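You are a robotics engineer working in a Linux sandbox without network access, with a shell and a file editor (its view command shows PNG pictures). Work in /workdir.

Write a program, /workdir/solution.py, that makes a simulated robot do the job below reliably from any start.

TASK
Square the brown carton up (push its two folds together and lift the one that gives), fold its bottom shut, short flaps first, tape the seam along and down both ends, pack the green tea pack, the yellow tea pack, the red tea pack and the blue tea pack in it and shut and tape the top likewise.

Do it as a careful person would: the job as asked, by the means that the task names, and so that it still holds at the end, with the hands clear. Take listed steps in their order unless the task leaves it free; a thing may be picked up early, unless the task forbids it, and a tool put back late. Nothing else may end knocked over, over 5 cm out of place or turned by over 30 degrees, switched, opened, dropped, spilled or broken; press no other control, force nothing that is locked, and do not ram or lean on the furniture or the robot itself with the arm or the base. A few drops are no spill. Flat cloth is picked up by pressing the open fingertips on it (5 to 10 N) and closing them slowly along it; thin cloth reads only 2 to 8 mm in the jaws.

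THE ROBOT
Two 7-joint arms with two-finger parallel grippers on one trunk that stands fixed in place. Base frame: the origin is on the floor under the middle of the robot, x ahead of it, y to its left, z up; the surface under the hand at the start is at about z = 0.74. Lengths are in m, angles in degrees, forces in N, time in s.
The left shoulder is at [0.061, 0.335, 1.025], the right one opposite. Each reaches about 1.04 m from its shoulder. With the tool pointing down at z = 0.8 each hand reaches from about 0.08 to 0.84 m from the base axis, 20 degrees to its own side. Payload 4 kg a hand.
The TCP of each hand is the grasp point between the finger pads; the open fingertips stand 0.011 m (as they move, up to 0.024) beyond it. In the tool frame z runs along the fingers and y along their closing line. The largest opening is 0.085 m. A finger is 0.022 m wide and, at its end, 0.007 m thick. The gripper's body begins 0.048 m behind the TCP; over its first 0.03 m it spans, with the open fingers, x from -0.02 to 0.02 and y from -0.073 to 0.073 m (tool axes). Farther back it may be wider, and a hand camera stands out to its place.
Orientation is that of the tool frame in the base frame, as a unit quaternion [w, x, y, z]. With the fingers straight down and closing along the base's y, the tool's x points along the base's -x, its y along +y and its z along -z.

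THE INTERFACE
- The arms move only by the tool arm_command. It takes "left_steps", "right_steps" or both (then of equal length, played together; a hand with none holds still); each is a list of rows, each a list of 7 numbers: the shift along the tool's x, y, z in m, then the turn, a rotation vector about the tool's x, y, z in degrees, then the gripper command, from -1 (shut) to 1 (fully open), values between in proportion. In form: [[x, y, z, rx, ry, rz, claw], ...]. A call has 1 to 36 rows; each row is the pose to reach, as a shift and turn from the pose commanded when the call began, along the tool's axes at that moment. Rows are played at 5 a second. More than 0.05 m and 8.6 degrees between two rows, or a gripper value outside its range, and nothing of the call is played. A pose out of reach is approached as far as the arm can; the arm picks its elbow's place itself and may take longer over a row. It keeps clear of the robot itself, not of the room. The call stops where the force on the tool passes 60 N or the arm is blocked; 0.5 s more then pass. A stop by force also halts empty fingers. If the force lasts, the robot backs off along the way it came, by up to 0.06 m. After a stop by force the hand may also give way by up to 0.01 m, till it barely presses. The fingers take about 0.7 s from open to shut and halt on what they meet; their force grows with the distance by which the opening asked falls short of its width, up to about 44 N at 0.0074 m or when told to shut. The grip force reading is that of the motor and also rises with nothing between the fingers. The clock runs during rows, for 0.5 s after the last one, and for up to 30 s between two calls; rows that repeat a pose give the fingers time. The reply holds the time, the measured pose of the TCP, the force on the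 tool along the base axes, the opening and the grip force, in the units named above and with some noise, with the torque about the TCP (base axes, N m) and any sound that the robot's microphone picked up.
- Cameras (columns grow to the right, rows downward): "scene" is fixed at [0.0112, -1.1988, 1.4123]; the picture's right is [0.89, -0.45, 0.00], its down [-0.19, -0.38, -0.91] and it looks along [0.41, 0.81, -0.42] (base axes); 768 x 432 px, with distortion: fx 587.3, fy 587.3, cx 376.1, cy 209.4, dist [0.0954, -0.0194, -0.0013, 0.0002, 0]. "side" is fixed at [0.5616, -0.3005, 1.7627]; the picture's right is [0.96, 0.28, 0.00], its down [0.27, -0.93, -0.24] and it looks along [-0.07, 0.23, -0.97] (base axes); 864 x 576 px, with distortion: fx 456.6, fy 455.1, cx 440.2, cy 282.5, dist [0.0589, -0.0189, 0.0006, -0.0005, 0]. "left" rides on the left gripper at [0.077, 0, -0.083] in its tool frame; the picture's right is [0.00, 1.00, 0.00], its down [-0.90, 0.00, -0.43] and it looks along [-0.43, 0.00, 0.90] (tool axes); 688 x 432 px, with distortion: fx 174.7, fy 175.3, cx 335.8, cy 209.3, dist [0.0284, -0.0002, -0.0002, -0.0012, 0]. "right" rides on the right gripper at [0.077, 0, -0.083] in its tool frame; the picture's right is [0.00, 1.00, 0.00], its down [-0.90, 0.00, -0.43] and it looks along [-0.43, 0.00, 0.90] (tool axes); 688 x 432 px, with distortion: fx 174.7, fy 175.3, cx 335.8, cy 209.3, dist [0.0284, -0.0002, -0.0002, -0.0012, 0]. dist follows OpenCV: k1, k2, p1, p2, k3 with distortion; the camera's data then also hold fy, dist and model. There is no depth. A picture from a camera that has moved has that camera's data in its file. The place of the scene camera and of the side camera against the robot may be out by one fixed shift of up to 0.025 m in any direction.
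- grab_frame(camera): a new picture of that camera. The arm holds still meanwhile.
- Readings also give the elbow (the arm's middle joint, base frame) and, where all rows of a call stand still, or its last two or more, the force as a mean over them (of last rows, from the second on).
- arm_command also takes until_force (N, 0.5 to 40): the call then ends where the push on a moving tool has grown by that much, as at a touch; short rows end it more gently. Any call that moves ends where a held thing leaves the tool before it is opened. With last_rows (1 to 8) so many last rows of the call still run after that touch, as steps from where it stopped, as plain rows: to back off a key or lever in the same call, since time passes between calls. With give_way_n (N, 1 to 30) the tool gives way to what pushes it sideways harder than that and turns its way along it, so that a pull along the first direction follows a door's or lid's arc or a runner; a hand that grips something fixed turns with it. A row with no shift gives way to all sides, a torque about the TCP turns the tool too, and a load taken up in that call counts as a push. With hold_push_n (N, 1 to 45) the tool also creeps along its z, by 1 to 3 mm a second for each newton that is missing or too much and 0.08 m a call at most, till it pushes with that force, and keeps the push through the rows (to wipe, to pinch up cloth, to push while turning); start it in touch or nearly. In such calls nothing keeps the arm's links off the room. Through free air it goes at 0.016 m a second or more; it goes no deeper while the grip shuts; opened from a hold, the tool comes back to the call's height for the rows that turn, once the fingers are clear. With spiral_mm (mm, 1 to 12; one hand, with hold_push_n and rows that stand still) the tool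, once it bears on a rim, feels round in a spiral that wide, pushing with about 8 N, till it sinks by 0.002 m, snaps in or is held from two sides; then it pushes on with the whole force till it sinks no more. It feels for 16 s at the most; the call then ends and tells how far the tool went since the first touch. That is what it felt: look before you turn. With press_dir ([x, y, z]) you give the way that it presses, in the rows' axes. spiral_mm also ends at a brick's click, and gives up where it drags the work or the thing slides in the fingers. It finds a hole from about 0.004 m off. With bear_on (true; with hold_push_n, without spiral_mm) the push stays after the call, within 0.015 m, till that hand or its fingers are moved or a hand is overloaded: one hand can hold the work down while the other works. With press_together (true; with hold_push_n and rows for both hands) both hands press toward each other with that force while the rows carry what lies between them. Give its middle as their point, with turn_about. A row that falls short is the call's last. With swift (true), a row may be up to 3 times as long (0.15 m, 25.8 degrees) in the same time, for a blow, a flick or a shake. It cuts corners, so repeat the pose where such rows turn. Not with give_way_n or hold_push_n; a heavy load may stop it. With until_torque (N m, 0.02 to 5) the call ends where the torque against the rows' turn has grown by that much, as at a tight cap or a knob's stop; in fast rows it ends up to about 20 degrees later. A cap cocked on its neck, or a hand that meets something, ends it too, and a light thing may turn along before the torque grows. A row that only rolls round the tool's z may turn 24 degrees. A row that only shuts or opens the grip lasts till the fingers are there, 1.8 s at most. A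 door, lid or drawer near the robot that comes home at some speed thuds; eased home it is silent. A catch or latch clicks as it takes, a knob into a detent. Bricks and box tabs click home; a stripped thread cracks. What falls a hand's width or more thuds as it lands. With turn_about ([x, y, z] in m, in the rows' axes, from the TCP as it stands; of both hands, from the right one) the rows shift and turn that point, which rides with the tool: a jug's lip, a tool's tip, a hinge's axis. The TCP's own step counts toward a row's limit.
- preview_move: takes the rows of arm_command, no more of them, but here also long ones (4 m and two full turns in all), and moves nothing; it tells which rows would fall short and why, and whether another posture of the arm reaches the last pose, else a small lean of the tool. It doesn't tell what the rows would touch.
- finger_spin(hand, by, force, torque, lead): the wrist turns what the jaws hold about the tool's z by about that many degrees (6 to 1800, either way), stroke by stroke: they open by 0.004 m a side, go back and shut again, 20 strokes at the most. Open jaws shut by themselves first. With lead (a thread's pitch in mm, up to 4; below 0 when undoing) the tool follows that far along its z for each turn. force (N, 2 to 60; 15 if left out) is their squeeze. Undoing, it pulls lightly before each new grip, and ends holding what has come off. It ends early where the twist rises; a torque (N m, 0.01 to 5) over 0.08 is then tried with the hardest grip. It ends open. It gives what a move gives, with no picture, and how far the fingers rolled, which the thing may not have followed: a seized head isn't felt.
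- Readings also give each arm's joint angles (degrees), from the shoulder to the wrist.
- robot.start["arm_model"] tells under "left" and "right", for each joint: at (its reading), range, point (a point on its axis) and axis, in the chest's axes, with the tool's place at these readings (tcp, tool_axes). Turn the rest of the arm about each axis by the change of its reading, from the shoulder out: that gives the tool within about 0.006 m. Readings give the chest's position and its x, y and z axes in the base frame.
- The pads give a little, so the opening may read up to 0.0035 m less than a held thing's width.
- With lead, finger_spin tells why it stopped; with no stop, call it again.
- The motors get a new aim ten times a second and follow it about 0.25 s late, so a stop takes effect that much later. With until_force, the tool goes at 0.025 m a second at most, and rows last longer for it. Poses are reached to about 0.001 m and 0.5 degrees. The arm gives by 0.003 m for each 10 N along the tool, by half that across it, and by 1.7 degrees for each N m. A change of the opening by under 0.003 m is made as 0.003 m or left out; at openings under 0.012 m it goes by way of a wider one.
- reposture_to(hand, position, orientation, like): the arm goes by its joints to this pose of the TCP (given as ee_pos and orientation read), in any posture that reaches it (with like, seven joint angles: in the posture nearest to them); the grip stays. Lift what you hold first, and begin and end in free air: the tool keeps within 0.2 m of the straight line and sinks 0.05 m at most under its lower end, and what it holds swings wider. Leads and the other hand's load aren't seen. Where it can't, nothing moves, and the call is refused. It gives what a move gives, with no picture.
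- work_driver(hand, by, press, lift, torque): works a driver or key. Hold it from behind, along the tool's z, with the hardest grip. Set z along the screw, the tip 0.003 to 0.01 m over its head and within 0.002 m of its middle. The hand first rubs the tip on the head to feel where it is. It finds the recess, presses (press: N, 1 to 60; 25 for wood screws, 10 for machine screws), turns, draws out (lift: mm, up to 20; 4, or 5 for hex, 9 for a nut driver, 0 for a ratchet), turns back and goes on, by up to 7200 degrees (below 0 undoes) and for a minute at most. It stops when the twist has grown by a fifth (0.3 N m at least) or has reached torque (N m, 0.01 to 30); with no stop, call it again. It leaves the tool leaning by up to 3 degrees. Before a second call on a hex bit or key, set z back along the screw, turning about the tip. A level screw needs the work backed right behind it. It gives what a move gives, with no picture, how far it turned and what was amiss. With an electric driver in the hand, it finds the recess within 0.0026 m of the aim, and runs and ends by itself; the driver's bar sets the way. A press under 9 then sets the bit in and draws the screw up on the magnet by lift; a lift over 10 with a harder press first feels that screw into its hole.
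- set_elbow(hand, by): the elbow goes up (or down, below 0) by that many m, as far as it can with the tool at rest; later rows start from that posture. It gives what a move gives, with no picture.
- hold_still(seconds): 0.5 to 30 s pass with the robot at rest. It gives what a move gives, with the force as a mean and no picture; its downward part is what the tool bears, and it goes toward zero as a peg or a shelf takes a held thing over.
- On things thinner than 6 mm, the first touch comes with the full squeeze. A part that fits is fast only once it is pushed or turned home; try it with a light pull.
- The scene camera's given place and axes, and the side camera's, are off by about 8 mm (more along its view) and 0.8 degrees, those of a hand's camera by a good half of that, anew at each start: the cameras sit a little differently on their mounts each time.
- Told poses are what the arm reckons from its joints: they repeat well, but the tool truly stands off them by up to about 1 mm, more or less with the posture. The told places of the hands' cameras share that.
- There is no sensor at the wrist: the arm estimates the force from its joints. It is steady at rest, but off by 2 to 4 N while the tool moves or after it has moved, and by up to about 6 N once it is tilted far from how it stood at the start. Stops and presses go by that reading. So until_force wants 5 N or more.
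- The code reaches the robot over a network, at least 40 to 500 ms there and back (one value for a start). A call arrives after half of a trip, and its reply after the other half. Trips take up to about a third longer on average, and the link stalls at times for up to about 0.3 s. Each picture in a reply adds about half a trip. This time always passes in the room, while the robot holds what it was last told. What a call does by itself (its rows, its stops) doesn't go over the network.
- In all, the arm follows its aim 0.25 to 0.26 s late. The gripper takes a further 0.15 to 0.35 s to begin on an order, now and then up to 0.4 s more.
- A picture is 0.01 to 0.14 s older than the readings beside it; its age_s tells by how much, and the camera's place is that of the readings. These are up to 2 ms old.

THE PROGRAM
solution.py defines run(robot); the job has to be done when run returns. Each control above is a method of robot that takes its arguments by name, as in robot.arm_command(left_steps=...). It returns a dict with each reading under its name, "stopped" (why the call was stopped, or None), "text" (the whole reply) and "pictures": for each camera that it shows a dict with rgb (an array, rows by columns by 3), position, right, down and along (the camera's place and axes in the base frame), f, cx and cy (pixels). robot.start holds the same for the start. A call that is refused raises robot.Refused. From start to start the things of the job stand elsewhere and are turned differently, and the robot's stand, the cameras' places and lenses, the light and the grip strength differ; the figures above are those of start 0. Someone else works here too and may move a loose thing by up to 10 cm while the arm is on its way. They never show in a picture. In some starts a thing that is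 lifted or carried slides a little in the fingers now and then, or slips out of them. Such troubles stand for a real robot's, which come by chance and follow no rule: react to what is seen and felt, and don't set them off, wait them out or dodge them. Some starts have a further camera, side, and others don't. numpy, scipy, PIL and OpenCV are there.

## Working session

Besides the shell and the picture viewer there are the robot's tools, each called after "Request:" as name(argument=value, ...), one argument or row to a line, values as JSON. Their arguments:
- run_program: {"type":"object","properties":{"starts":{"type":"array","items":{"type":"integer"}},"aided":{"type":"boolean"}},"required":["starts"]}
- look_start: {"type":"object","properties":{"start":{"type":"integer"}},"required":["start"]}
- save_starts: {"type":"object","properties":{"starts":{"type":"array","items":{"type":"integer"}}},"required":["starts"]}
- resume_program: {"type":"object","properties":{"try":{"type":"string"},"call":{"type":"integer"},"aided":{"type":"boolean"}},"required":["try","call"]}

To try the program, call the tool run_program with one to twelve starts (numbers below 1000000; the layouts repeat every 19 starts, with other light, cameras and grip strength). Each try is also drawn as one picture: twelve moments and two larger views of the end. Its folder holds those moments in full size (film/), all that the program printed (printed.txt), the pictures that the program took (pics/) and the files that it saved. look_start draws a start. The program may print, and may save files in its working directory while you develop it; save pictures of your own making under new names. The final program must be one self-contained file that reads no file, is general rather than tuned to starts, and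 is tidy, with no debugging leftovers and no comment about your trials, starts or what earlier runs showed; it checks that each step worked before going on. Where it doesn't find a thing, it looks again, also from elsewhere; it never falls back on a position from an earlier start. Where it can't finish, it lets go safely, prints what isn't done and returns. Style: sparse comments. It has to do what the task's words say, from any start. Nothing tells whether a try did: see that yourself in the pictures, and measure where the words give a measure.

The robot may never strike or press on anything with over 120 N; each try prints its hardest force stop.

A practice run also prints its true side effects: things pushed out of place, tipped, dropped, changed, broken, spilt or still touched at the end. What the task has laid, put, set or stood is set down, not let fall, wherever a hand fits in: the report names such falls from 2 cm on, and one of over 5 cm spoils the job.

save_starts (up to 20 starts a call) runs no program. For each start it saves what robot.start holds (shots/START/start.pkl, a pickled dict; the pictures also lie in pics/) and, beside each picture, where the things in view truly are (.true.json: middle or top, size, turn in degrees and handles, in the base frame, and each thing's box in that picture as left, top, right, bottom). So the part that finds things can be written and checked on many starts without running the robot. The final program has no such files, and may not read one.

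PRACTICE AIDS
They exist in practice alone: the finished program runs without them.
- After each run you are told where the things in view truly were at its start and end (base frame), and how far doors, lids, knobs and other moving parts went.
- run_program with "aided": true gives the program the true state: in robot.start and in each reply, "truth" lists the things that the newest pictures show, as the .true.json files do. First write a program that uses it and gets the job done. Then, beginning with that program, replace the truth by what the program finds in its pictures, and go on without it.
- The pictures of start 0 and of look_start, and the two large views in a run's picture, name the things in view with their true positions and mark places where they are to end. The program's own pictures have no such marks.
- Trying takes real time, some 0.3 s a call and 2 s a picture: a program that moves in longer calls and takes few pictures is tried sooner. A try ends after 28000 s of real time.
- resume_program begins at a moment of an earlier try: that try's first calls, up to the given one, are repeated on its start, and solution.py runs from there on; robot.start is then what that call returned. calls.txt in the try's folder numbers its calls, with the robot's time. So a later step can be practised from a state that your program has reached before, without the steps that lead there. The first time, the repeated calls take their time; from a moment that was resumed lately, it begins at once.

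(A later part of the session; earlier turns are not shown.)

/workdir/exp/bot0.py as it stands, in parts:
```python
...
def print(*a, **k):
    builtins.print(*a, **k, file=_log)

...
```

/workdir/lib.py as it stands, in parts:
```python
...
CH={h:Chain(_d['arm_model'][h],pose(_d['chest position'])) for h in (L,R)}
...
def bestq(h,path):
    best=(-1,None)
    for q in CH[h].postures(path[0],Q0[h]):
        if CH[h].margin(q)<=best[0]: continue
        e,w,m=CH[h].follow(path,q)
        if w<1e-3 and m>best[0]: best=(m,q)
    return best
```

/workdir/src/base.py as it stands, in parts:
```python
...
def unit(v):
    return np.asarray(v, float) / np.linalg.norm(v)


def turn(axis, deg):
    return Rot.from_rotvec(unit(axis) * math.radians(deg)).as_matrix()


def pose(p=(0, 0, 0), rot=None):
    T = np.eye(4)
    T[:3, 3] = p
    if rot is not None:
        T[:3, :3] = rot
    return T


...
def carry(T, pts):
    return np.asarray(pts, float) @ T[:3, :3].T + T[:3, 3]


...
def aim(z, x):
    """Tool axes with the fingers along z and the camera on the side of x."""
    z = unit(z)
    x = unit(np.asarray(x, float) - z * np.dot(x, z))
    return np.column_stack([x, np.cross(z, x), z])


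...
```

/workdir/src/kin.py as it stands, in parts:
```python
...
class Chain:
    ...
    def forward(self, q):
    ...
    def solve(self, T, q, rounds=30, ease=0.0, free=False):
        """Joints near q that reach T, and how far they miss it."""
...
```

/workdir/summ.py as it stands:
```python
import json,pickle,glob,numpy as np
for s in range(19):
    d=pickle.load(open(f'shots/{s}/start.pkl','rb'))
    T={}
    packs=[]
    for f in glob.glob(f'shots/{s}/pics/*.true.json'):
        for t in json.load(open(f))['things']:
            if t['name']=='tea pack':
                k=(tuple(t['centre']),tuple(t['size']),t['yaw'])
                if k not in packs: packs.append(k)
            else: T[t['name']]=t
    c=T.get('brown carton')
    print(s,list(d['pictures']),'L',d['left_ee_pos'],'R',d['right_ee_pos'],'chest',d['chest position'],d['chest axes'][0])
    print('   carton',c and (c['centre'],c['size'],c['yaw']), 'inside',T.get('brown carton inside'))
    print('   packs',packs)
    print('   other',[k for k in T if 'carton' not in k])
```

View /workdir/tmp/a.png

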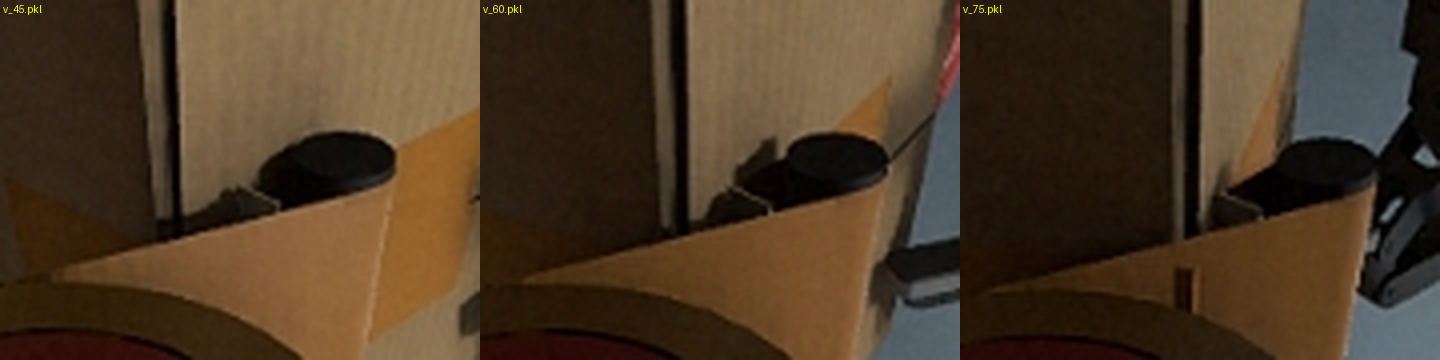

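```bash
cd /workdir
cat >> lib.py <<'E'
def leaning(to, deg, cam=1):
    to = unit(to)
    return turn(np.cross(Z, to), deg) @ aim(-Z, -cam * to)
def gun_at(p, way, lean):
    side = np.cross(-Z, -way)
    return pose(p, turn(np.cross(Z, way), lean) @ np.column_stack([-Z, -way, side]))
HAND=np.array([(0,s*.045,0,.012) for s in (1,-1)]+[(0,s*.053,-.045,.021) for s in (1,-1)]+[(0,s*.035,-.07,.022) for s in (1,-1)]+[(.06,s*.028,-.16,.025) for s in (1,-1)]+[(0,0,-.075,.03),(0,0,-.11,.042),(0,0,-.15,.042),(0,0,-.19,.04),(0,0,-.23,.04),(0,0,-.27,.045),(0,0,-.31,.055),(.083,0,-.097,.022),(-.045,0,-.115,.027)])
GUN=np.array([(-.275,.031,0,.028),(-.23,.031,0,.025),(-.185,.031,0,.025),(-.1,.057,0,.058),(-.04,.01,0,.03),(0,0,0,.027)])
def put(T,S): return np.column_stack([carry(T,S[:,:3]),S[:,3]])
def balls(h,q):
    T,p,a=CH[h].forward(q)
    t=np.linspace(0,1,6)[1:-1,None]
    arm=np.vstack([np.c_[p[1]+(p[3]-p[1])*t,[.05]*4],np.c_[p[3]+(p[5]-p[3])*t,[.045]*4],[[*p[1],.07],[*p[3],.07],[*p[0],.05]]])
    return np.vstack([put(T,HAND),arm])
def gapof(A,B):
    return (np.linalg.norm(A[:,None,:3]-B[None,:,:3],axis=2)-A[:,None,3]-B[None,:,3]).min()
def track(h,path,q):
    out=[]
    for T in path:
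        q,m=CH[h].solve(T,q,8)
        if m>1e-3: return None
        out.append(q)
    return out
def stretch(h,T):
    return np.linalg.norm(T[:3,3]-0.31*T[:3,2]-CH[h].points[1])
E
cat > tmp/t.py <<'E'
from lib import *
import sys
zc=float(sys.argv[1])
for psi in (90,110,130,150,170,190):
  for beta in (0,20,45):
    row=[]
    for x,y in ((0.45,-0.3),(0.45,-0.17),(0.49,-0.23),(0.53,-0.3),(0.53,-0.17)):
        W=pose((x,y,zc),turn(Z,psi-180))
        grip=pose((-0.195,0.031,0),turn(Y,-beta)@aim(-Z,X))
        P=[(0.115,0.005,-5),(0.11,0.063,-5),(0.07,0.063,10),(0.03,0.063,25),(-0.01,0.063,38),(-0.06,0.063,45),(-0.11,0.063,50),(-0.115,0.005,50)]
        path=[W@gun_at((a,0,b),-X,l)@grip for a,b,l in P]
        row.append("%3d (%.2f %.2f)"%(bestq(R,path)[0],min(stretch(R,T) for T in path),max(stretch(R,T) for T in path)))
    print(zc,psi,'b',beta,*row)
E
./py tmp/t.py 0.861 > tmp/l.txt & ./py tmp/t.py 0.792 > tmp/r.txt; wait; cat tmp/l.txt tmp/r.txt; python3 summ.py | cut -c1-220
```

```text
0.861 90 b 0  -1 (0.13 0.29)  -1 (0.09 0.42)  -1 (0.14 0.37)  -1 (0.19 0.32)  -1 (0.17 0.44)
0.861 90 b 20  -1 (0.22 0.39)  -1 (0.17 0.51)  -1 (0.21 0.46)   5 (0.27 0.42)  -1 (0.23 0.53)
0.861 90 b 45  18 (0.34 0.51)  12 (0.31 0.63)  18 (0.34 0.59)  27 (0.39 0.54)  22 (0.36 0.65)
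0.861 110 b 0  -1 (0.10 0.28)  -1 (0.15 0.29)  -1 (0.16 0.26)  -1 (0.16 0.33)  -1 (0.21 0.30)
0.861 110 b 20  -1 (0.19 0.34)   0 (0.24 0.38)   0 (0.24 0.33)  -1 (0.23 0.39)   8 (0.29 0.39)
0.861 110 b 45  15 (0.32 0.45)  23 (0.36 0.51)  24 (0.37 0.46)  21 (0.36 0.50)  23 (0.42 0.52)
0.861 130 b 0  -1 (0.02 0.39)  -1 (0.12 0.31)  -1 (0.10 0.38)  -1 (0.08 0.45)  -1 (0.17 0.38)
0.861 130 b 20  -1 (0.12 0.44)  -1 (0.20 0.37)  -1 (0.18 0.43)  -1 (0.12 0.49)  -1 (0.23 0.43)
0.861 130 b 45   2 (0.25 0.52)  16 (0.33 0.47)  12 (0.31 0.52)   2 (0.25 0.57)  21 (0.35 0.53)
0.861 150 b 0  -1 (0.12 0.50)  -1 (0.03 0.43)  -1 (0.08 0.49)  -1 (0.15 0.56)  -1 (0.11 0.50)
0.861 150 b 20  -1 (0.09 0.53)  -1 (0.10 0.47)  -1 (0.06 0.53)  -1 (0.09 0.59)  -1 (0.11 0.54)
0.861 150 b 45  -1 (0.16 0.59)  -1 (0.24 0.55)  -1 (0.18 0.59)  -1 (0.14 0.65)  -1 (0.22 0.61)
0.861 170 b 0   3 (0.25 0.58)  -1 (0.14 0.53)  -1 (0.21 0.59)  10 (0.29 0.65)  -1 (0.20 0.61)
0.861 170 b 20  -1 (0.21 0.61)  -1 (0.09 0.56)  -1 (0.15 0.62)  -1 (0.23 0.68)  -1 (0.13 0.64)
0.861 170 b 45  -1 (0.18 0.65)  -1 (0.14 0.62)  -1 (0.14 0.66)  -1 (0.17 0.72)  -1 (0.14 0.69)
0.861 190 b 0  24 (0.37 0.66)   7 (0.28 0.62)  20 (0.35 0.67)   6 (0.42 0.73)  19 (0.34 0.70)
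0.861 190 b 20  18 (0.34 0.68)  -1 (0.22 0.65)  11 (0.29 0.69)  -1 (0.37 0.75)   7 (0.28 0.72)
0.861 190 b 45   9 (0.29 0.70)  -1 (0.18 0.68)   0 (0.23 0.72)  -1 (0.30 0.77)  -1 (0.21 0.75)
0.792 90 b 0  -1 (0.09 0.30)  -1 (0.09 0.42)  -1 (0.13 0.38)  -1 (0.17 0.33)  -1 (0.16 0.45)
0.792 90 b 20  -1 (0.17 0.37)  -1 (0.12 0.50)  -1 (0.17 0.45)  -1 (0.22 0.40)  -1 (0.19 0.52)
0.792 90 b 45  10 (0.29 0.49)   2 (0.25 0.61)  10 (0.29 0.57)  20 (0.35 0.52)  13 (0.31 0.64)
0.792 110 b 0  -1 (0.07 0.28)  -1 (0.13 0.30)  -1 (0.14 0.25)  -1 (0.15 0.33)  -1 (0.19 0.31)
0.792 110 b 20  -1 (0.14 0.31)  -1 (0.19 0.37)  -1 (0.19 0.31)  -1 (0.19 0.36)   1 (0.25 0.38)
0.792 110 b 45   6 (0.27 0.40)  14 (0.32 0.49)  14 (0.32 0.44)  13 (0.32 0.46)  20 (0.37 0.50)
0.792 130 b 0  -1 (0.03 0.39)  -1 (0.10 0.31)  -1 (0.09 0.37)  -1 (0.09 0.45)  -1 (0.16 0.38)
0.792 130 b 20  -1 (0.08 0.41)  -1 (0.15 0.34)  -1 (0.14 0.40)  -1 (0.11 0.47)  -1 (0.20 0.41)
0.792 130 b 45  -1 (0.20 0.48)   7 (0.28 0.43)   2 (0.25 0.48)  -1 (0.22 0.54)  13 (0.31 0.50)
0.792 150 b 0  -1 (0.12 0.49)  -1 (0.04 0.42)  -1 (0.09 0.49)  -1 (0.16 0.56)  -1 (0.11 0.50)
0.792 150 b 20  -1 (0.07 0.51)  -1 (0.08 0.45)  -1 (0.02 0.51)  -1 (0.07 0.57)  -1 (0.09 0.52)
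0.792 150 b 45  -1 (0.11 0.55)  -1 (0.20 0.51)  -1 (0.14 0.56)  -1 (0.08 0.62)  -1 (0.19 0.58)
0.792 170 b 0   3 (0.25 0.58)  -1 (0.14 0.53)  -1 (0.22 0.59)  11 (0.29 0.65)  -1 (0.21 0.60)
0.792 170 b 20  -1 (0.20 0.59)  -1 (0.07 0.54)  -1 (0.14 0.60)  -1 (0.22 0.66)  -1 (0.12 0.62)
0.792 170 b 45  -1 (0.14 0.62)  -1 (0.08 0.59)  -1 (0.07 0.63)  -1 (0.13 0.69)  -1 (0.07 0.66)
0.792 190 b 0  25 (0.38 0.65)   8 (0.28 0.62)  21 (0.35 0.67)   6 (0.43 0.73)  19 (0.34 0.70)
0.792 190 b 20  18 (0.33 0.66)  -1 (0.22 0.63)  10 (0.29 0.68)   0 (0.37 0.73)   6 (0.27 0.71)
0.792 190 b 45   5 (0.26 0.67)  -1 (0.14 0.65)  -1 (0.20 0.69)  -1 (0.28 0.74)  -1 (0.17 0.73)
0 ['scene', 'right', 'left', 'side'] L [0.4488, 0.1007, 1.0356] R [0.4135, -0.2024, 1.0947] chest [-0.0, 0.0, 1.0249] [1.0, 0.0004, 0.0]
   carton ([0.527, -0.166, 0.742], [0.2, 0.101, 0.004], -83.0) inside {'name': 'brown carton inside', 'top': [0.483, -0.171, 0.813], 'size': [0.188, 0.128], 'yaw': -83.0}
   packs [((0.366, -0.013, 0.78), (0.07, 0.052, 0.08), 149.0), ((0.356, 0.114, 0.78), (0.07, 0.052, 0.08), -166.0), ((0.501, 0.018, 0.78), (0.07, 0.052, 0.08), -63.0), ((0.626, 0.01, 0.78), (0.07, 0.052, 0.08), -125.0)]
   other []
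1 ['scene', 'right', 'left', 'side'] L [0.4335, 0.1552, 1.058] R [0.4639, -0.2837, 1.0607] chest [0.0002, -0.0, 1.0247] [1.0, 0.0, 0.0]
   carton ([0.534, -0.214, 0.742], [0.2, 0.101, 0.004], -98.0) inside {'name': 'brown carton inside', 'top': [0.49, -0.208, 0.813], 'size': [0.188, 0.128], 'yaw': -98.0}
   packs [((0.434, -0.024, 0.78), (0.07, 0.052, 0.08), -58.0), ((0.413, 0.08, 0.78), (0.07, 0.052, 0.08), -121.0), ((0.553, -0.01, 0.78), (0.07, 0.052, 0.08), 153.0), ((0.554, 0.093, 0.78), (0.07, 0.052, 0.08), 49.0)]
   other []
2 ['scene', 'right', 'left', 'side'] L [0.4465, 0.1076, 1.0478] R [0.4166, -0.194, 1.0881] chest [-0.0001, -0.0003, 1.0249] [1.0, 0.0004, 0.0]
   carton ([0.506, -0.21, 0.742], [0.2, 0.101, 0.004], -109.0) inside {'name': 'brown carton inside', 'top': [0.464, -0.195, 0.814], 'size': [0.188, 0.128], 'yaw': -109.0}
   packs [((0.45, 0.047, 0.78), (0.07, 0.052, 0.08), -92.0), ((0.428, 0.142, 0.78), (0.07, 0.052, 0.08), 43.0), ((0.615, 0.017, 0.78), (0.07, 0.052, 0.08), -89.0), ((0.557, 0.148, 0.78), (0.07, 0.052, 0.08), -167.0)]
   other []
3 ['scene', 'right', 'left', 'side'] L [0.4888, 0.2375, 1.0703] R [0.5135, -0.1796, 1.0331] chest [0.0002, 0.0001, 1.0248] [1.0, 0.0, 0.0]
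   carton ([0.536, -0.111, 0.742], [0.2, 0.101, 0.004], -84.0) inside {'name': 'brown carton inside', 'top': [0.492, -0.116, 0.814], 'size': [0.188, 0.128], 'yaw': -84.0}
   packs [((0.38, 0.045, 0.78), (0.07, 0.052, 0.08), -107.0), ((0.52, 0.156, 0.78), (0.07, 0.052, 0.08), -60.0), ((0.515, 0.067, 0.78), (0.07, 0.052, 0.08), -6.0), ((0.685, 0.134, 0.78), (0.07, 0.052, 0.08), -105.0)]
   other []
4 ['scene', 'right', 'left', 'side'] L [0.4799, 0.2554, 1.0555] R [0.4982, -0.217, 1.0326] chest [-0.0, 0.0001, 1.0249] [1.0, 0.0004, 0.0]
   carton ([0.486, -0.102, 0.742], [0.2, 0.101, 0.004], -72.0) inside {'name': 'brown carton inside', 'top': [0.444, -0.115, 0.813], 'size': [0.188, 0.128], 'yaw': -72.0}
   packs [((0.525, 0.117, 0.78), (0.07, 0.052, 0.08), 69.0), ((0.464, 0.214, 0.78), (0.07, 0.052, 0.08), -102.0), ((0.431, 0.081, 0.78), (0.07, 0.052, 0.08), -73.0), ((0.744, 0.189, 0.78), (0.07, 0.052, 0.08), -65.0)]
   other []
5 ['scene', 'right', 'left', 'side'] L [0.4671, 0.2789, 1.0963] R [0.4444, -0.1192, 1.0839] chest [0.0, 0.0001, 1.025] [1.0, 0.0, 0.0]
   carton ([0.502, -0.097, 0.742], [0.2, 0.101, 0.004], -72.0) inside {'name': 'brown carton inside', 'top': [0.459, -0.111, 0.814], 'size': [0.188, 0.128], 'yaw': -72.0}
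   packs [((0.699, 0.226, 0.78), (0.07, 0.052, 0.08), 80.0), ((0.715, 0.12, 0.78), (0.07, 0.052, 0.08), -53.0), ((0.537, 0.082, 0.78), (0.07, 0.052, 0.08), -58.0), ((0.628, 0.119, 0.78), (0.07, 0.052, 0.08), -90.0)]
   other []
6 ['scene', 'right', 'left', 'side'] L [0.4648, 0.2815, 1.0887] R [0.5267, -0.1322, 1.0161] chest [-0.0, -0.0, 1.025] [1.0, 0.0, 0.0]
   carton ([0.386, -0.087, 0.742], [0.2, 0.101, 0.004], -63.0) inside {'name': 'brown carton inside', 'top': [0.346, -0.108, 0.813], 'size': [0.188, 0.128], 'yaw': -63.0}
   packs [((0.391, 0.116, 0.78), (0.07, 0.052, 0.08), -120.0), ((0.511, 0.087, 0.78), (0.07, 0.052, 0.08), 50.0), ((0.291, 0.179, 0.78), (0.07, 0.052, 0.08), -124.0), ((0.543, 0.205, 0.78), (0.07, 0.052, 0.08), -74.0)]
   other []
7 ['scene', 'right', 'left', 'side'] L [0.5101, 0.1874, 1.0287] R [0.4857, -0.2458, 1.0617] chest [0.0002, -0.0001, 1.0247] [1.0, 0.0004, 0.0]
   carton ([0.39, -0.14, 0.742], [0.2, 0.101, 0.004], -86.0) inside {'name': 'brown carton inside', 'top': [0.346, -0.143, 0.813], 'size': [0.188, 0.128], 'yaw': -86.0}
   packs [((0.436, 0.027, 0.78), (0.07, 0.052, 0.08), 42.0), ((0.563, 0.136, 0.78), (0.07, 0.052, 0.08), 78.0), ((0.562, 0.031, 0.78), (0.07, 0.052, 0.08), -90.0), ((0.331, 0.082, 0.78), (0.07, 0.052, 0.08), 162.0)]
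   other []
8 ['scene', 'right', 'left', 'side'] L [0.472, 0.2691, 1.0257] R [0.4343, -0.1523, 1.0571] chest [0.0, -0.0001, 1.0248] [1.0, 0.0004, 0.0]
   carton ([0.47, -0.116, 0.742], [0.2, 0.101, 0.004], -56.0) inside {'name': 'brown carton inside', 'top': [0.433, -0.141, 0.813], 'size': [0.188, 0.128], 'yaw': -56.0}
   packs [((0.364, 0.209, 0.78), (0.07, 0.052, 0.08), -108.0), ((0.483, 0.196, 0.78), (0.07, 0.052, 0.08), -98.0), ((0.405, 0.079, 0.78), (0.07, 0.052, 0.08), 103.0), ((0.581, 0.118, 0.78), (0.07, 0.052, 0.08), 6.0)]
   other []
9 ['scene', 'right', 'left', 'side'] L [0.5425, 0.3345, 1.0118] R [0.51, -0.1881, 1.0182] chest [-0.0, 0.0001, 1.0248] [1.0, 0.0, 0.0]
   carton ([0.556, -0.137, 0.742], [0.2, 0.101, 0.004], -115.0) inside {'name': 'brown carton inside', 'top': [0.515, -0.118, 0.813], 'size': [0.188, 0.128], 'yaw': -115.0}
   packs [((0.663, 0.195, 0.78), (0.07, 0.052, 0.08), 174.0), ((0.409, 0.168, 0.78), (0.07, 0.052, 0.08), 3.0), ((0.558, 0.078, 0.78), (0.07, 0.052, 0.08), -179.0), ((0.56, 0.161, 0.78), (0.07, 0.052, 0.08), -159.0)]
   other []
10 ['scene', 'right', 'left', 'side'] L [0.4167, 0.193, 1.0993] R [0.4223, -0.1837, 1.0783] chest [-0.0002, -0.0, 1.0248] [1.0, 0.0, 0.0]
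   carton ([0.398, -0.104, 0.742], [0.2, 0.101, 0.004], -87.0) inside {'name': 'brown carton inside', 'top': [0.354, -0.106, 0.814], 'size': [0.188, 0.128], 'yaw': -87.0}
   packs [((0.385, 0.061, 0.78), (0.07, 0.052, 0.08), 150.0), ((0.325, 0.158, 0.78), (0.07, 0.052, 0.08), 108.0), ((0.577, 0.077, 0.78), (0.07, 0.052, 0.08), -155.0), ((0.488, 0.126, 0.78), (0.07, 0.052, 0.08), -97.0)]
   other []
11 ['scene', 'right', 'left', 'side'] L [0.4278, 0.1687, 1.0599] R [0.4116, -0.2056, 1.0903] chest [0.0001, 0.0, 1.0248] [1.0, 0.0004, 0.0]
   carton ([0.481, -0.152, 0.742], [0.2, 0.101, 0.004], -85.0) inside {'name': 'brown carton inside', 'top': [0.437, -0.156, 0.813], 'size': [0.188, 0.128], 'yaw': -85.0}
   packs [((0.387, 0.043, 0.78), (0.07, 0.052, 0.08), -85.0), ((0.508, 0.137, 0.78), (0.07, 0.052, 0.08), -33.0), ((0.502, 0.027, 0.78), (0.07, 0.052, 0.08), 35.0), ((0.377, 0.143, 0.78), (0.07, 0.052, 0.08), 168.0)]
   other []
12 ['scene', 'right', 'left', 'side'] L [0.5222, 0.1526, 1.0184] R [0.5283, -0.238, 1.0025] chest [-0.0, -0.0001, 1.0249] [1.0, 0.0004, 0.0]
   carton ([0.451, -0.168, 0.742], [0.2, 0.101, 0.004], -110.0) inside {'name': 'brown carton inside', 'top': [0.409, -0.153, 0.813], 'size': [0.188, 0.128], 'yaw': -110.0}
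   packs [((0.404, 0.161, 0.78), (0.07, 0.052, 0.08), -157.0), ((0.3, 0.085, 0.78), (0.07, 0.052, 0.08), -140.0), ((0.564, 0.032, 0.78), (0.07, 0.052, 0.08), 99.0), ((0.621, 0.153, 0.78), (0.07, 0.052, 0.08), -5.0)]
   other ['red tape gun']
13 ['scene', 'right', 'left', 'side'] L [0.5028, 0.3753, 1.0886] R [0.3759, -0.0161, 1.0772] chest [0.0001, 0.0, 1.0248] [1.0, 0.0, 0.0]
   carton ([0.551, 0.037, 0.742], [0.2, 0.101, 0.004], -104.0) inside {'name': 'brown carton inside', 'top': [0.508, 0.048, 0.814], 'size': [0.188, 0.128], 'yaw': -104.0}
   packs [((0.392, 0.096, 0.78), (0.07, 0.052, 0.08), -145.0), ((0.278, 0.19, 0.78), (0.07, 0.052, 0.08), 13.0), ((0.479, 0.211, 0.78), (0.07, 0.052, 0.08), 170.0), ((0.386, 0.208, 0.78), (0.07, 0.052, 0.08), -73.0)]
   other []
14 ['scene', 'right', 'left', 'side'] L [0.5413, 0.0417, 1.104] R [0.4588, -0.2917, 1.0943] chest [-0.0, 0.0001, 1.0248] [1.0, 0.0004, 0.0]
   carton ([0.433, -0.261, 0.742], [0.2, 0.101, 0.004], -76.0) inside {'name': 'brown carton inside', 'top': [0.389, -0.271, 0.813], 'size': [0.188, 0.128], 'yaw': -76.0}
   packs [((0.387, -0.077, 0.78), (0.07, 0.052, 0.08), -152.0), ((0.404, 0.026, 0.78), (0.07, 0.052, 0.08), -71.0), ((0.503, -0.075, 0.78), (0.07, 0.052, 0.08), -66.0), ((0.607, 0.077, 0.78), (0.07, 0.052, 0.08), -48.0)]
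   other []
15 ['scene', 'right', 'left', 'side'] L [0.3763, -0.001, 1.0178] R [0.415, -0.3519, 1.0934] chest [-0.0001, 0.0001, 1.0248] [1.0, 0.0004, 0.0]
   carton ([0.354, -0.278, 0.742], [0.2, 0.101, 0.004], -55.0) inside {'name': 'brown carton inside', 'top': [0.318, -0.303, 0.813], 'size': [0.188, 0.128], 'yaw': -55.0}
   packs [((0.318, -0.056, 0.78), (0.07, 0.052, 0.08), 116.0), ((0.482, 0.01, 0.78), (0.07, 0.052, 0.08), 3.0), ((0.449, -0.074, 0.78), (0.07, 0.052, 0.08), -18.0), ((0.493, 0.104, 0.78), (0.07, 0.052, 0.08), -167.0)]
   other []
16 ['scene', 'right', 'left', 'side'] L [0.4861, 0.243, 1.0245] R [0.4312, -0.1605, 1.0763] chest [0.0001, 0.0001, 1.0247] [1.0, 0.0004, 0.0]
   carton ([0.39, -0.14, 0.742], [0.2, 0.101, 0.004], -86.0) inside {'name': 'brown carton inside', 'top': [0.346, -0.143, 0.813], 'size': [0.188, 0.128], 'yaw': -86.0}
   packs [((0.247, 0.161, 0.78), (0.07, 0.052, 0.08), -179.0), ((0.561, 0.134, 0.78), (0.07, 0.052, 0.08), -102.0), ((0.245, 0.012, 0.78), (0.07, 0.052, 0.08), -16.0), ((0.381, 0.081, 0.78), (0.07, 0.052, 0.08), 77.0)]
   other []
17 ['scene', 'right', 'left', 'side'] L [0.4509, 0.0894, 1.1082] R [0.4549, -0.2979, 1.0598] chest [-0.0, 0.0, 1.0249] [1.0, 0.0004, 0.0]
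   carton ([0.442, -0.197, 0.742], [0.2, 0.101, 0.004], -64.0) inside {'name': 'brown carton inside', 'top': [0.402, -0.216, 0.814], 'size': [0.188, 0.128], 'yaw': -64.0}
   packs [((0.376, -0.011, 0.78), (0.07, 0.052, 0.08), 76.0), ((0.639, -0.01, 0.78), (0.07, 0.052, 0.08), 132.0), ((0.506, 0.038, 0.78), (0.07, 0.052, 0.08), -43.0), ((0.634, 0.097, 0.78), (0.07, 0.052, 0.08), 107.0)]
   other []
18 ['scene', 'right', 'left', 'side'] L [0.4867, 0.2404, 1.0569] R [0.4314, -0.1595, 1.0767] chest [-0.0, 0.0, 1.0247] [1.0, 0.0004, 0.0]
   carton ([0.495, -0.165, 0.742], [0.2, 0.101, 0.004], -99.0) inside {'name': 'brown carton inside', 'top': [0.451, -0.158, 0.813], 'size': [0.188, 0.128], 'yaw': -99.0}
   packs [((0.347, 0.006, 0.78), (0.07, 0.052, 0.08), -178.0), ((0.53, 0.144, 0.78), (0.07, 0.052, 0.08), -96.0), ((0.633, 0.176, 0.78), (0.07, 0.052, 0.08), -82.0), ((0.605, 0.039, 0.78), (0.07, 0.052, 0.08), 132.0)]
   other []
```

```bash
cd /workdir && ls && wc -l src/*.py exp/*.py lib.py
```

```text
__pycache__
exp
last
lg
lib.py
mk
mont.py
pics
py
runs
shots
solution.py
src
start0
summ.py
tmp
   68 src/base.py
   38 src/cam.py
   99 src/kin.py
  300 exp/bot0.py
   24 exp/e1.py
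   40 exp/e10.py
   10 exp/e11.py
   23 exp/e12.py
   17 exp/e13.py
   13 exp/e2.py
   33 exp/e3.py
   32 exp/e4.py
   36 exp/e5.py
   56 exp/e6.py
   29 exp/e7.py
   30 exp/e8.py
   22 exp/e9.py
   57 lib.py
  927 total
```

```bash
cd /workdir && cat src/base.py src/kin.py src/cam.py
```

```text
import math
import time

import cv2
import numpy as np
from scipy import ndimage, optimize
from scipy.spatial.transform import Rotation as Rot

L, R = "left", "right"
X, Y, Z = np.eye(3)


def vec(*a):
    return np.array(a, float)


def unit(v):
    return np.asarray(v, float) / np.linalg.norm(v)


def turn(axis, deg):
    return Rot.from_rotvec(unit(axis) * math.radians(deg)).as_matrix()


def pose(p=(0, 0, 0), rot=None):
    T = np.eye(4)
    T[:3, 3] = p
    if rot is not None:
        T[:3, :3] = rot
    return T


def inv(T):
    return pose(-T[:3, :3].T @ T[:3, 3], T[:3, :3].T)


def carry(T, pts):
    return np.asarray(pts, float) @ T[:3, :3].T + T[:3, 3]


def shifted(T, d):
    return pose(T[:3, 3] + d, T[:3, :3])


def about(point, axis, deg):
    rot = turn(axis, deg)
    return pose(np.asarray(point, float) - rot @ np.asarray(point, float), rot)


def aim(z, x):
    """Tool axes with the fingers along z and the camera on the side of x."""
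    z = unit(z)
    x = unit(np.asarray(x, float) - z * np.dot(x, z))
    return np.column_stack([x, np.cross(z, x), z])


def rotvec(rot):
    return Rot.from_matrix(rot).as_rotvec()


def apart(A, B):
    return (np.linalg.norm(A[:3, 3] - B[:3, 3]),
            math.degrees(np.linalg.norm(rotvec(A[:3, :3].T @ B[:3, :3]))))


def blend(A, B, t):
    rot = A[:3, :3] @ Rot.from_rotvec(t * rotvec(A[:3, :3].T @ B[:3, :3])).as_matrix()
    return pose(A[:3, 3] * (1 - t) + B[:3, 3] * t, rot)


def skew(a):
    return np.array([[0, -a[2], a[1]], [a[2], 0, -a[0]], [-a[1], a[0], 0]])


class Chain:
    """Kinematics of one arm, from the model that the robot gives."""

    def __init__(self, model, chest):
        self.zero = np.radians(model["at"])
        self.low, self.high = np.radians(np.array(model["range"])).T
        self.points = carry(chest, model["point"])
        self.axes = np.array([unit(chest[:3, :3] @ a) for a in model["axis"]])
        self.k = np.array([skew(a) for a in self.axes])
        self.kk = self.k @ self.k
        axes = Rot.from_matrix(np.array(model["tool_axes"]).T).as_matrix()
        self.tool = chest @ pose(model["tcp"], axes)

    def forward(self, q):
        d = q - self.zero
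        steps = np.eye(3) + np.sin(d)[:, None, None] * self.k + (1 - np.cos(d))[:, None, None] * self.kk
        rot, off = np.eye(3), np.zeros(3)
        points, axes = np.empty((7, 3)), np.empty((7, 3))
        for i in range(7):
            points[i], axes[i] = rot @ self.points[i] + off, rot @ self.axes[i]
            rot = rot @ steps[i]
            off = points[i] - rot @ self.points[i]
        return pose(off, rot) @ self.tool, points, axes

    def solve(self, T, q, rounds=30, ease=0.0, free=False):
        """Joints near q that reach T, and how far they miss it."""
        q = np.array(q, float)
        for i in range(rounds):
            at, points, axes = self.forward(q)
            err = np.r_[T[:3, 3] - at[:3, 3], 0.3 * rotvec(T[:3, :3] @ at[:3, :3].T)]
            miss = np.linalg.norm(err)
            if miss < 2e-4 and (i > 1 or not ease):
                break
            J = np.vstack([np.cross(axes, at[:3, 3] - points).T, 0.3 * axes.T])
            back = J.T @ np.linalg.inv(J @ J.T + 4e-4 * np.eye(6))
            dq = back @ err
            if ease and i < 2:
                push = np.maximum(0, self.low + 0.5 - q) - np.maximum(0, q - self.high + 0.5)
                dq += ease * (push - back @ (J @ push))
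            q = q + dq * min(1, 0.4 / (np.abs(dq).max() + 1e-9))
            if not free:
                q = np.clip(q, self.low, self.high)
        return q, miss

    def margin(self, q):
        return math.degrees(min((q - self.low).min(), (self.high - q).min()))

    def follow(self, path, q):
        """The joints at the end of a path, with the worst miss and the least margin on it."""
        worst, least = 0.0, 180.0
        for T in path:
            q, miss = self.solve(T, q, 8)
            worst, least = max(worst, miss), min(least, self.margin(q))
        return q, worst, least

    def postures(self, T, q):
        """Joint sets that reach T, with the elbow swung round and the wrist both ways."""
        found = []
        out = math.atan2(*(T[:3, 3] - 0.31 * T[:3, 2] - self.points[1])[1::-1]) * self.axes[0][2]
        for seed in (q, [out, 0.6, 0, 1.5, 0, 1, 0], [out, 0.6, 0, 1.5, 1.5, 1, 1.5], [out, 0.6, 0, 1.5, -1.5, 1, -1.5]):
            first, miss = self.solve(T, seed, 40, free=True)
            if miss < 1e-3 and first[3] > 0:
                break
        else:
            return []
        for sense in (1, -1):
            now, way = first, None
            for _ in range(14):
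                now, miss = self.solve(T, now, 4, free=True)
                at, points, axes = self.forward(now)
                if way is not None or sense > 0:
                    upright = now if now[1] > 0 else now * (1, -1, 1, 1, 1, 1, 1) + vec(1, 0, 1, 0, 0, 0, 0) * math.pi
                    for c in (upright, upright * (1, 1, 1, 1, 1, -1, 1) + vec(0, 0, 0, 0, 1, 0, 1) * math.pi):
                        c = (c + math.pi) % (2 * math.pi) - math.pi
                        if miss < 1e-3 and self.margin(c) > 0 and points[3, 2] > self.points[1, 2] - 0.08:
                            found.append(c)
                null = np.linalg.svd(np.vstack([np.cross(axes, at[:3, 3] - points).T, axes.T]))[2][-1]
                way = null * (sense if way is None else np.sign(null @ way))
                now = now + 0.35 * way
        return found


def swing(A, B, extra=0):
    """Poses from A to B; the roll about the fingers takes that many more full turns."""
    tip = np.cross(A[:3, 2], B[:3, 2])
    lean = math.atan2(np.linalg.norm(tip), A[:3, 2] @ B[:3, 2])
    tip = tip / (np.linalg.norm(tip) + 1e-12) * lean
    rest = (Rot.from_rotvec(tip).as_matrix() @ A[:3, :3]).T @ B[:3, :3]
    roll = math.degrees(math.atan2(rest[1, 0], rest[0, 0])) + 360 * extra
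    n = max(1, math.ceil(math.hypot(roll, math.degrees(lean)) / 8.4), math.ceil(apart(A, B)[0] / 0.048))
    return [pose(A[:3, 3] * (1 - t) + B[:3, 3] * t,
                 Rot.from_rotvec(tip * t).as_matrix() @ A[:3, :3] @ turn(Z, roll * t))
            for t in np.arange(1, n + 1) / n]


class View:
    """One picture with its camera."""

    def __init__(self, pic):
        self.rgb = np.asarray(pic["rgb"], np.uint8)
        axes = np.column_stack([pic["right"], pic["down"], pic["along"]])
        self.T = pose(pic["position"], Rot.from_matrix(axes).as_matrix())
        self.f = vec(pic["f"], pic.get("fy", pic["f"]))
        self.c = vec(pic["cx"], pic["cy"])
        self.dist = np.array(pic.get("dist", np.zeros(5)), float)

    def pixels(self, pts):
        q = (np.asarray(pts, float) - self.T[:3, 3]) @ self.T[:3, :3]
        depth = np.maximum(q[..., 2], 1e-4)
        x, y = q[..., 0] / depth, q[..., 1] / depth
        k1, k2, p1, p2, k3 = self.dist
        rr = np.minimum(x * x + y * y, 1.3 * np.sum((self.c / self.f) ** 2))
        grow = 1 + rr * (k1 + rr * (k2 + rr * k3))
        u = x * grow + 2 * p1 * x * y + p2 * (rr + 2 * x * x)
        v = y * grow + p1 * (rr + 2 * y * y) + 2 * p2 * x * y
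        out = np.stack([u, v], -1) * self.f + self.c
        out[(q[..., 2] < 0.005) | (x * x + y * y > rr)] = -1000
        return out

    def rays(self, px):
        K = np.array([[self.f[0], 0, self.c[0]], [0, self.f[1], self.c[1]], [0, 0, 1]])
        xy = cv2.undistortPoints(np.asarray(px, float).reshape(-1, 1, 2), K, self.dist)[:, 0]
        return np.column_stack([xy, np.ones(len(xy))]) @ self.T[:3, :3].T

    def on_level(self, px, z):
        rays = self.rays(px)
        return self.T[:3, 3] + rays * ((z - self.T[2, 3]) / rays[:, 2:])

    def sample(self, pts, image=None):
        px = self.pixels(pts).astype(np.float32)
        return cv2.remap(self.rgb if image is None else image, px[..., 0], px[..., 1], cv2.INTER_LINEAR)
```

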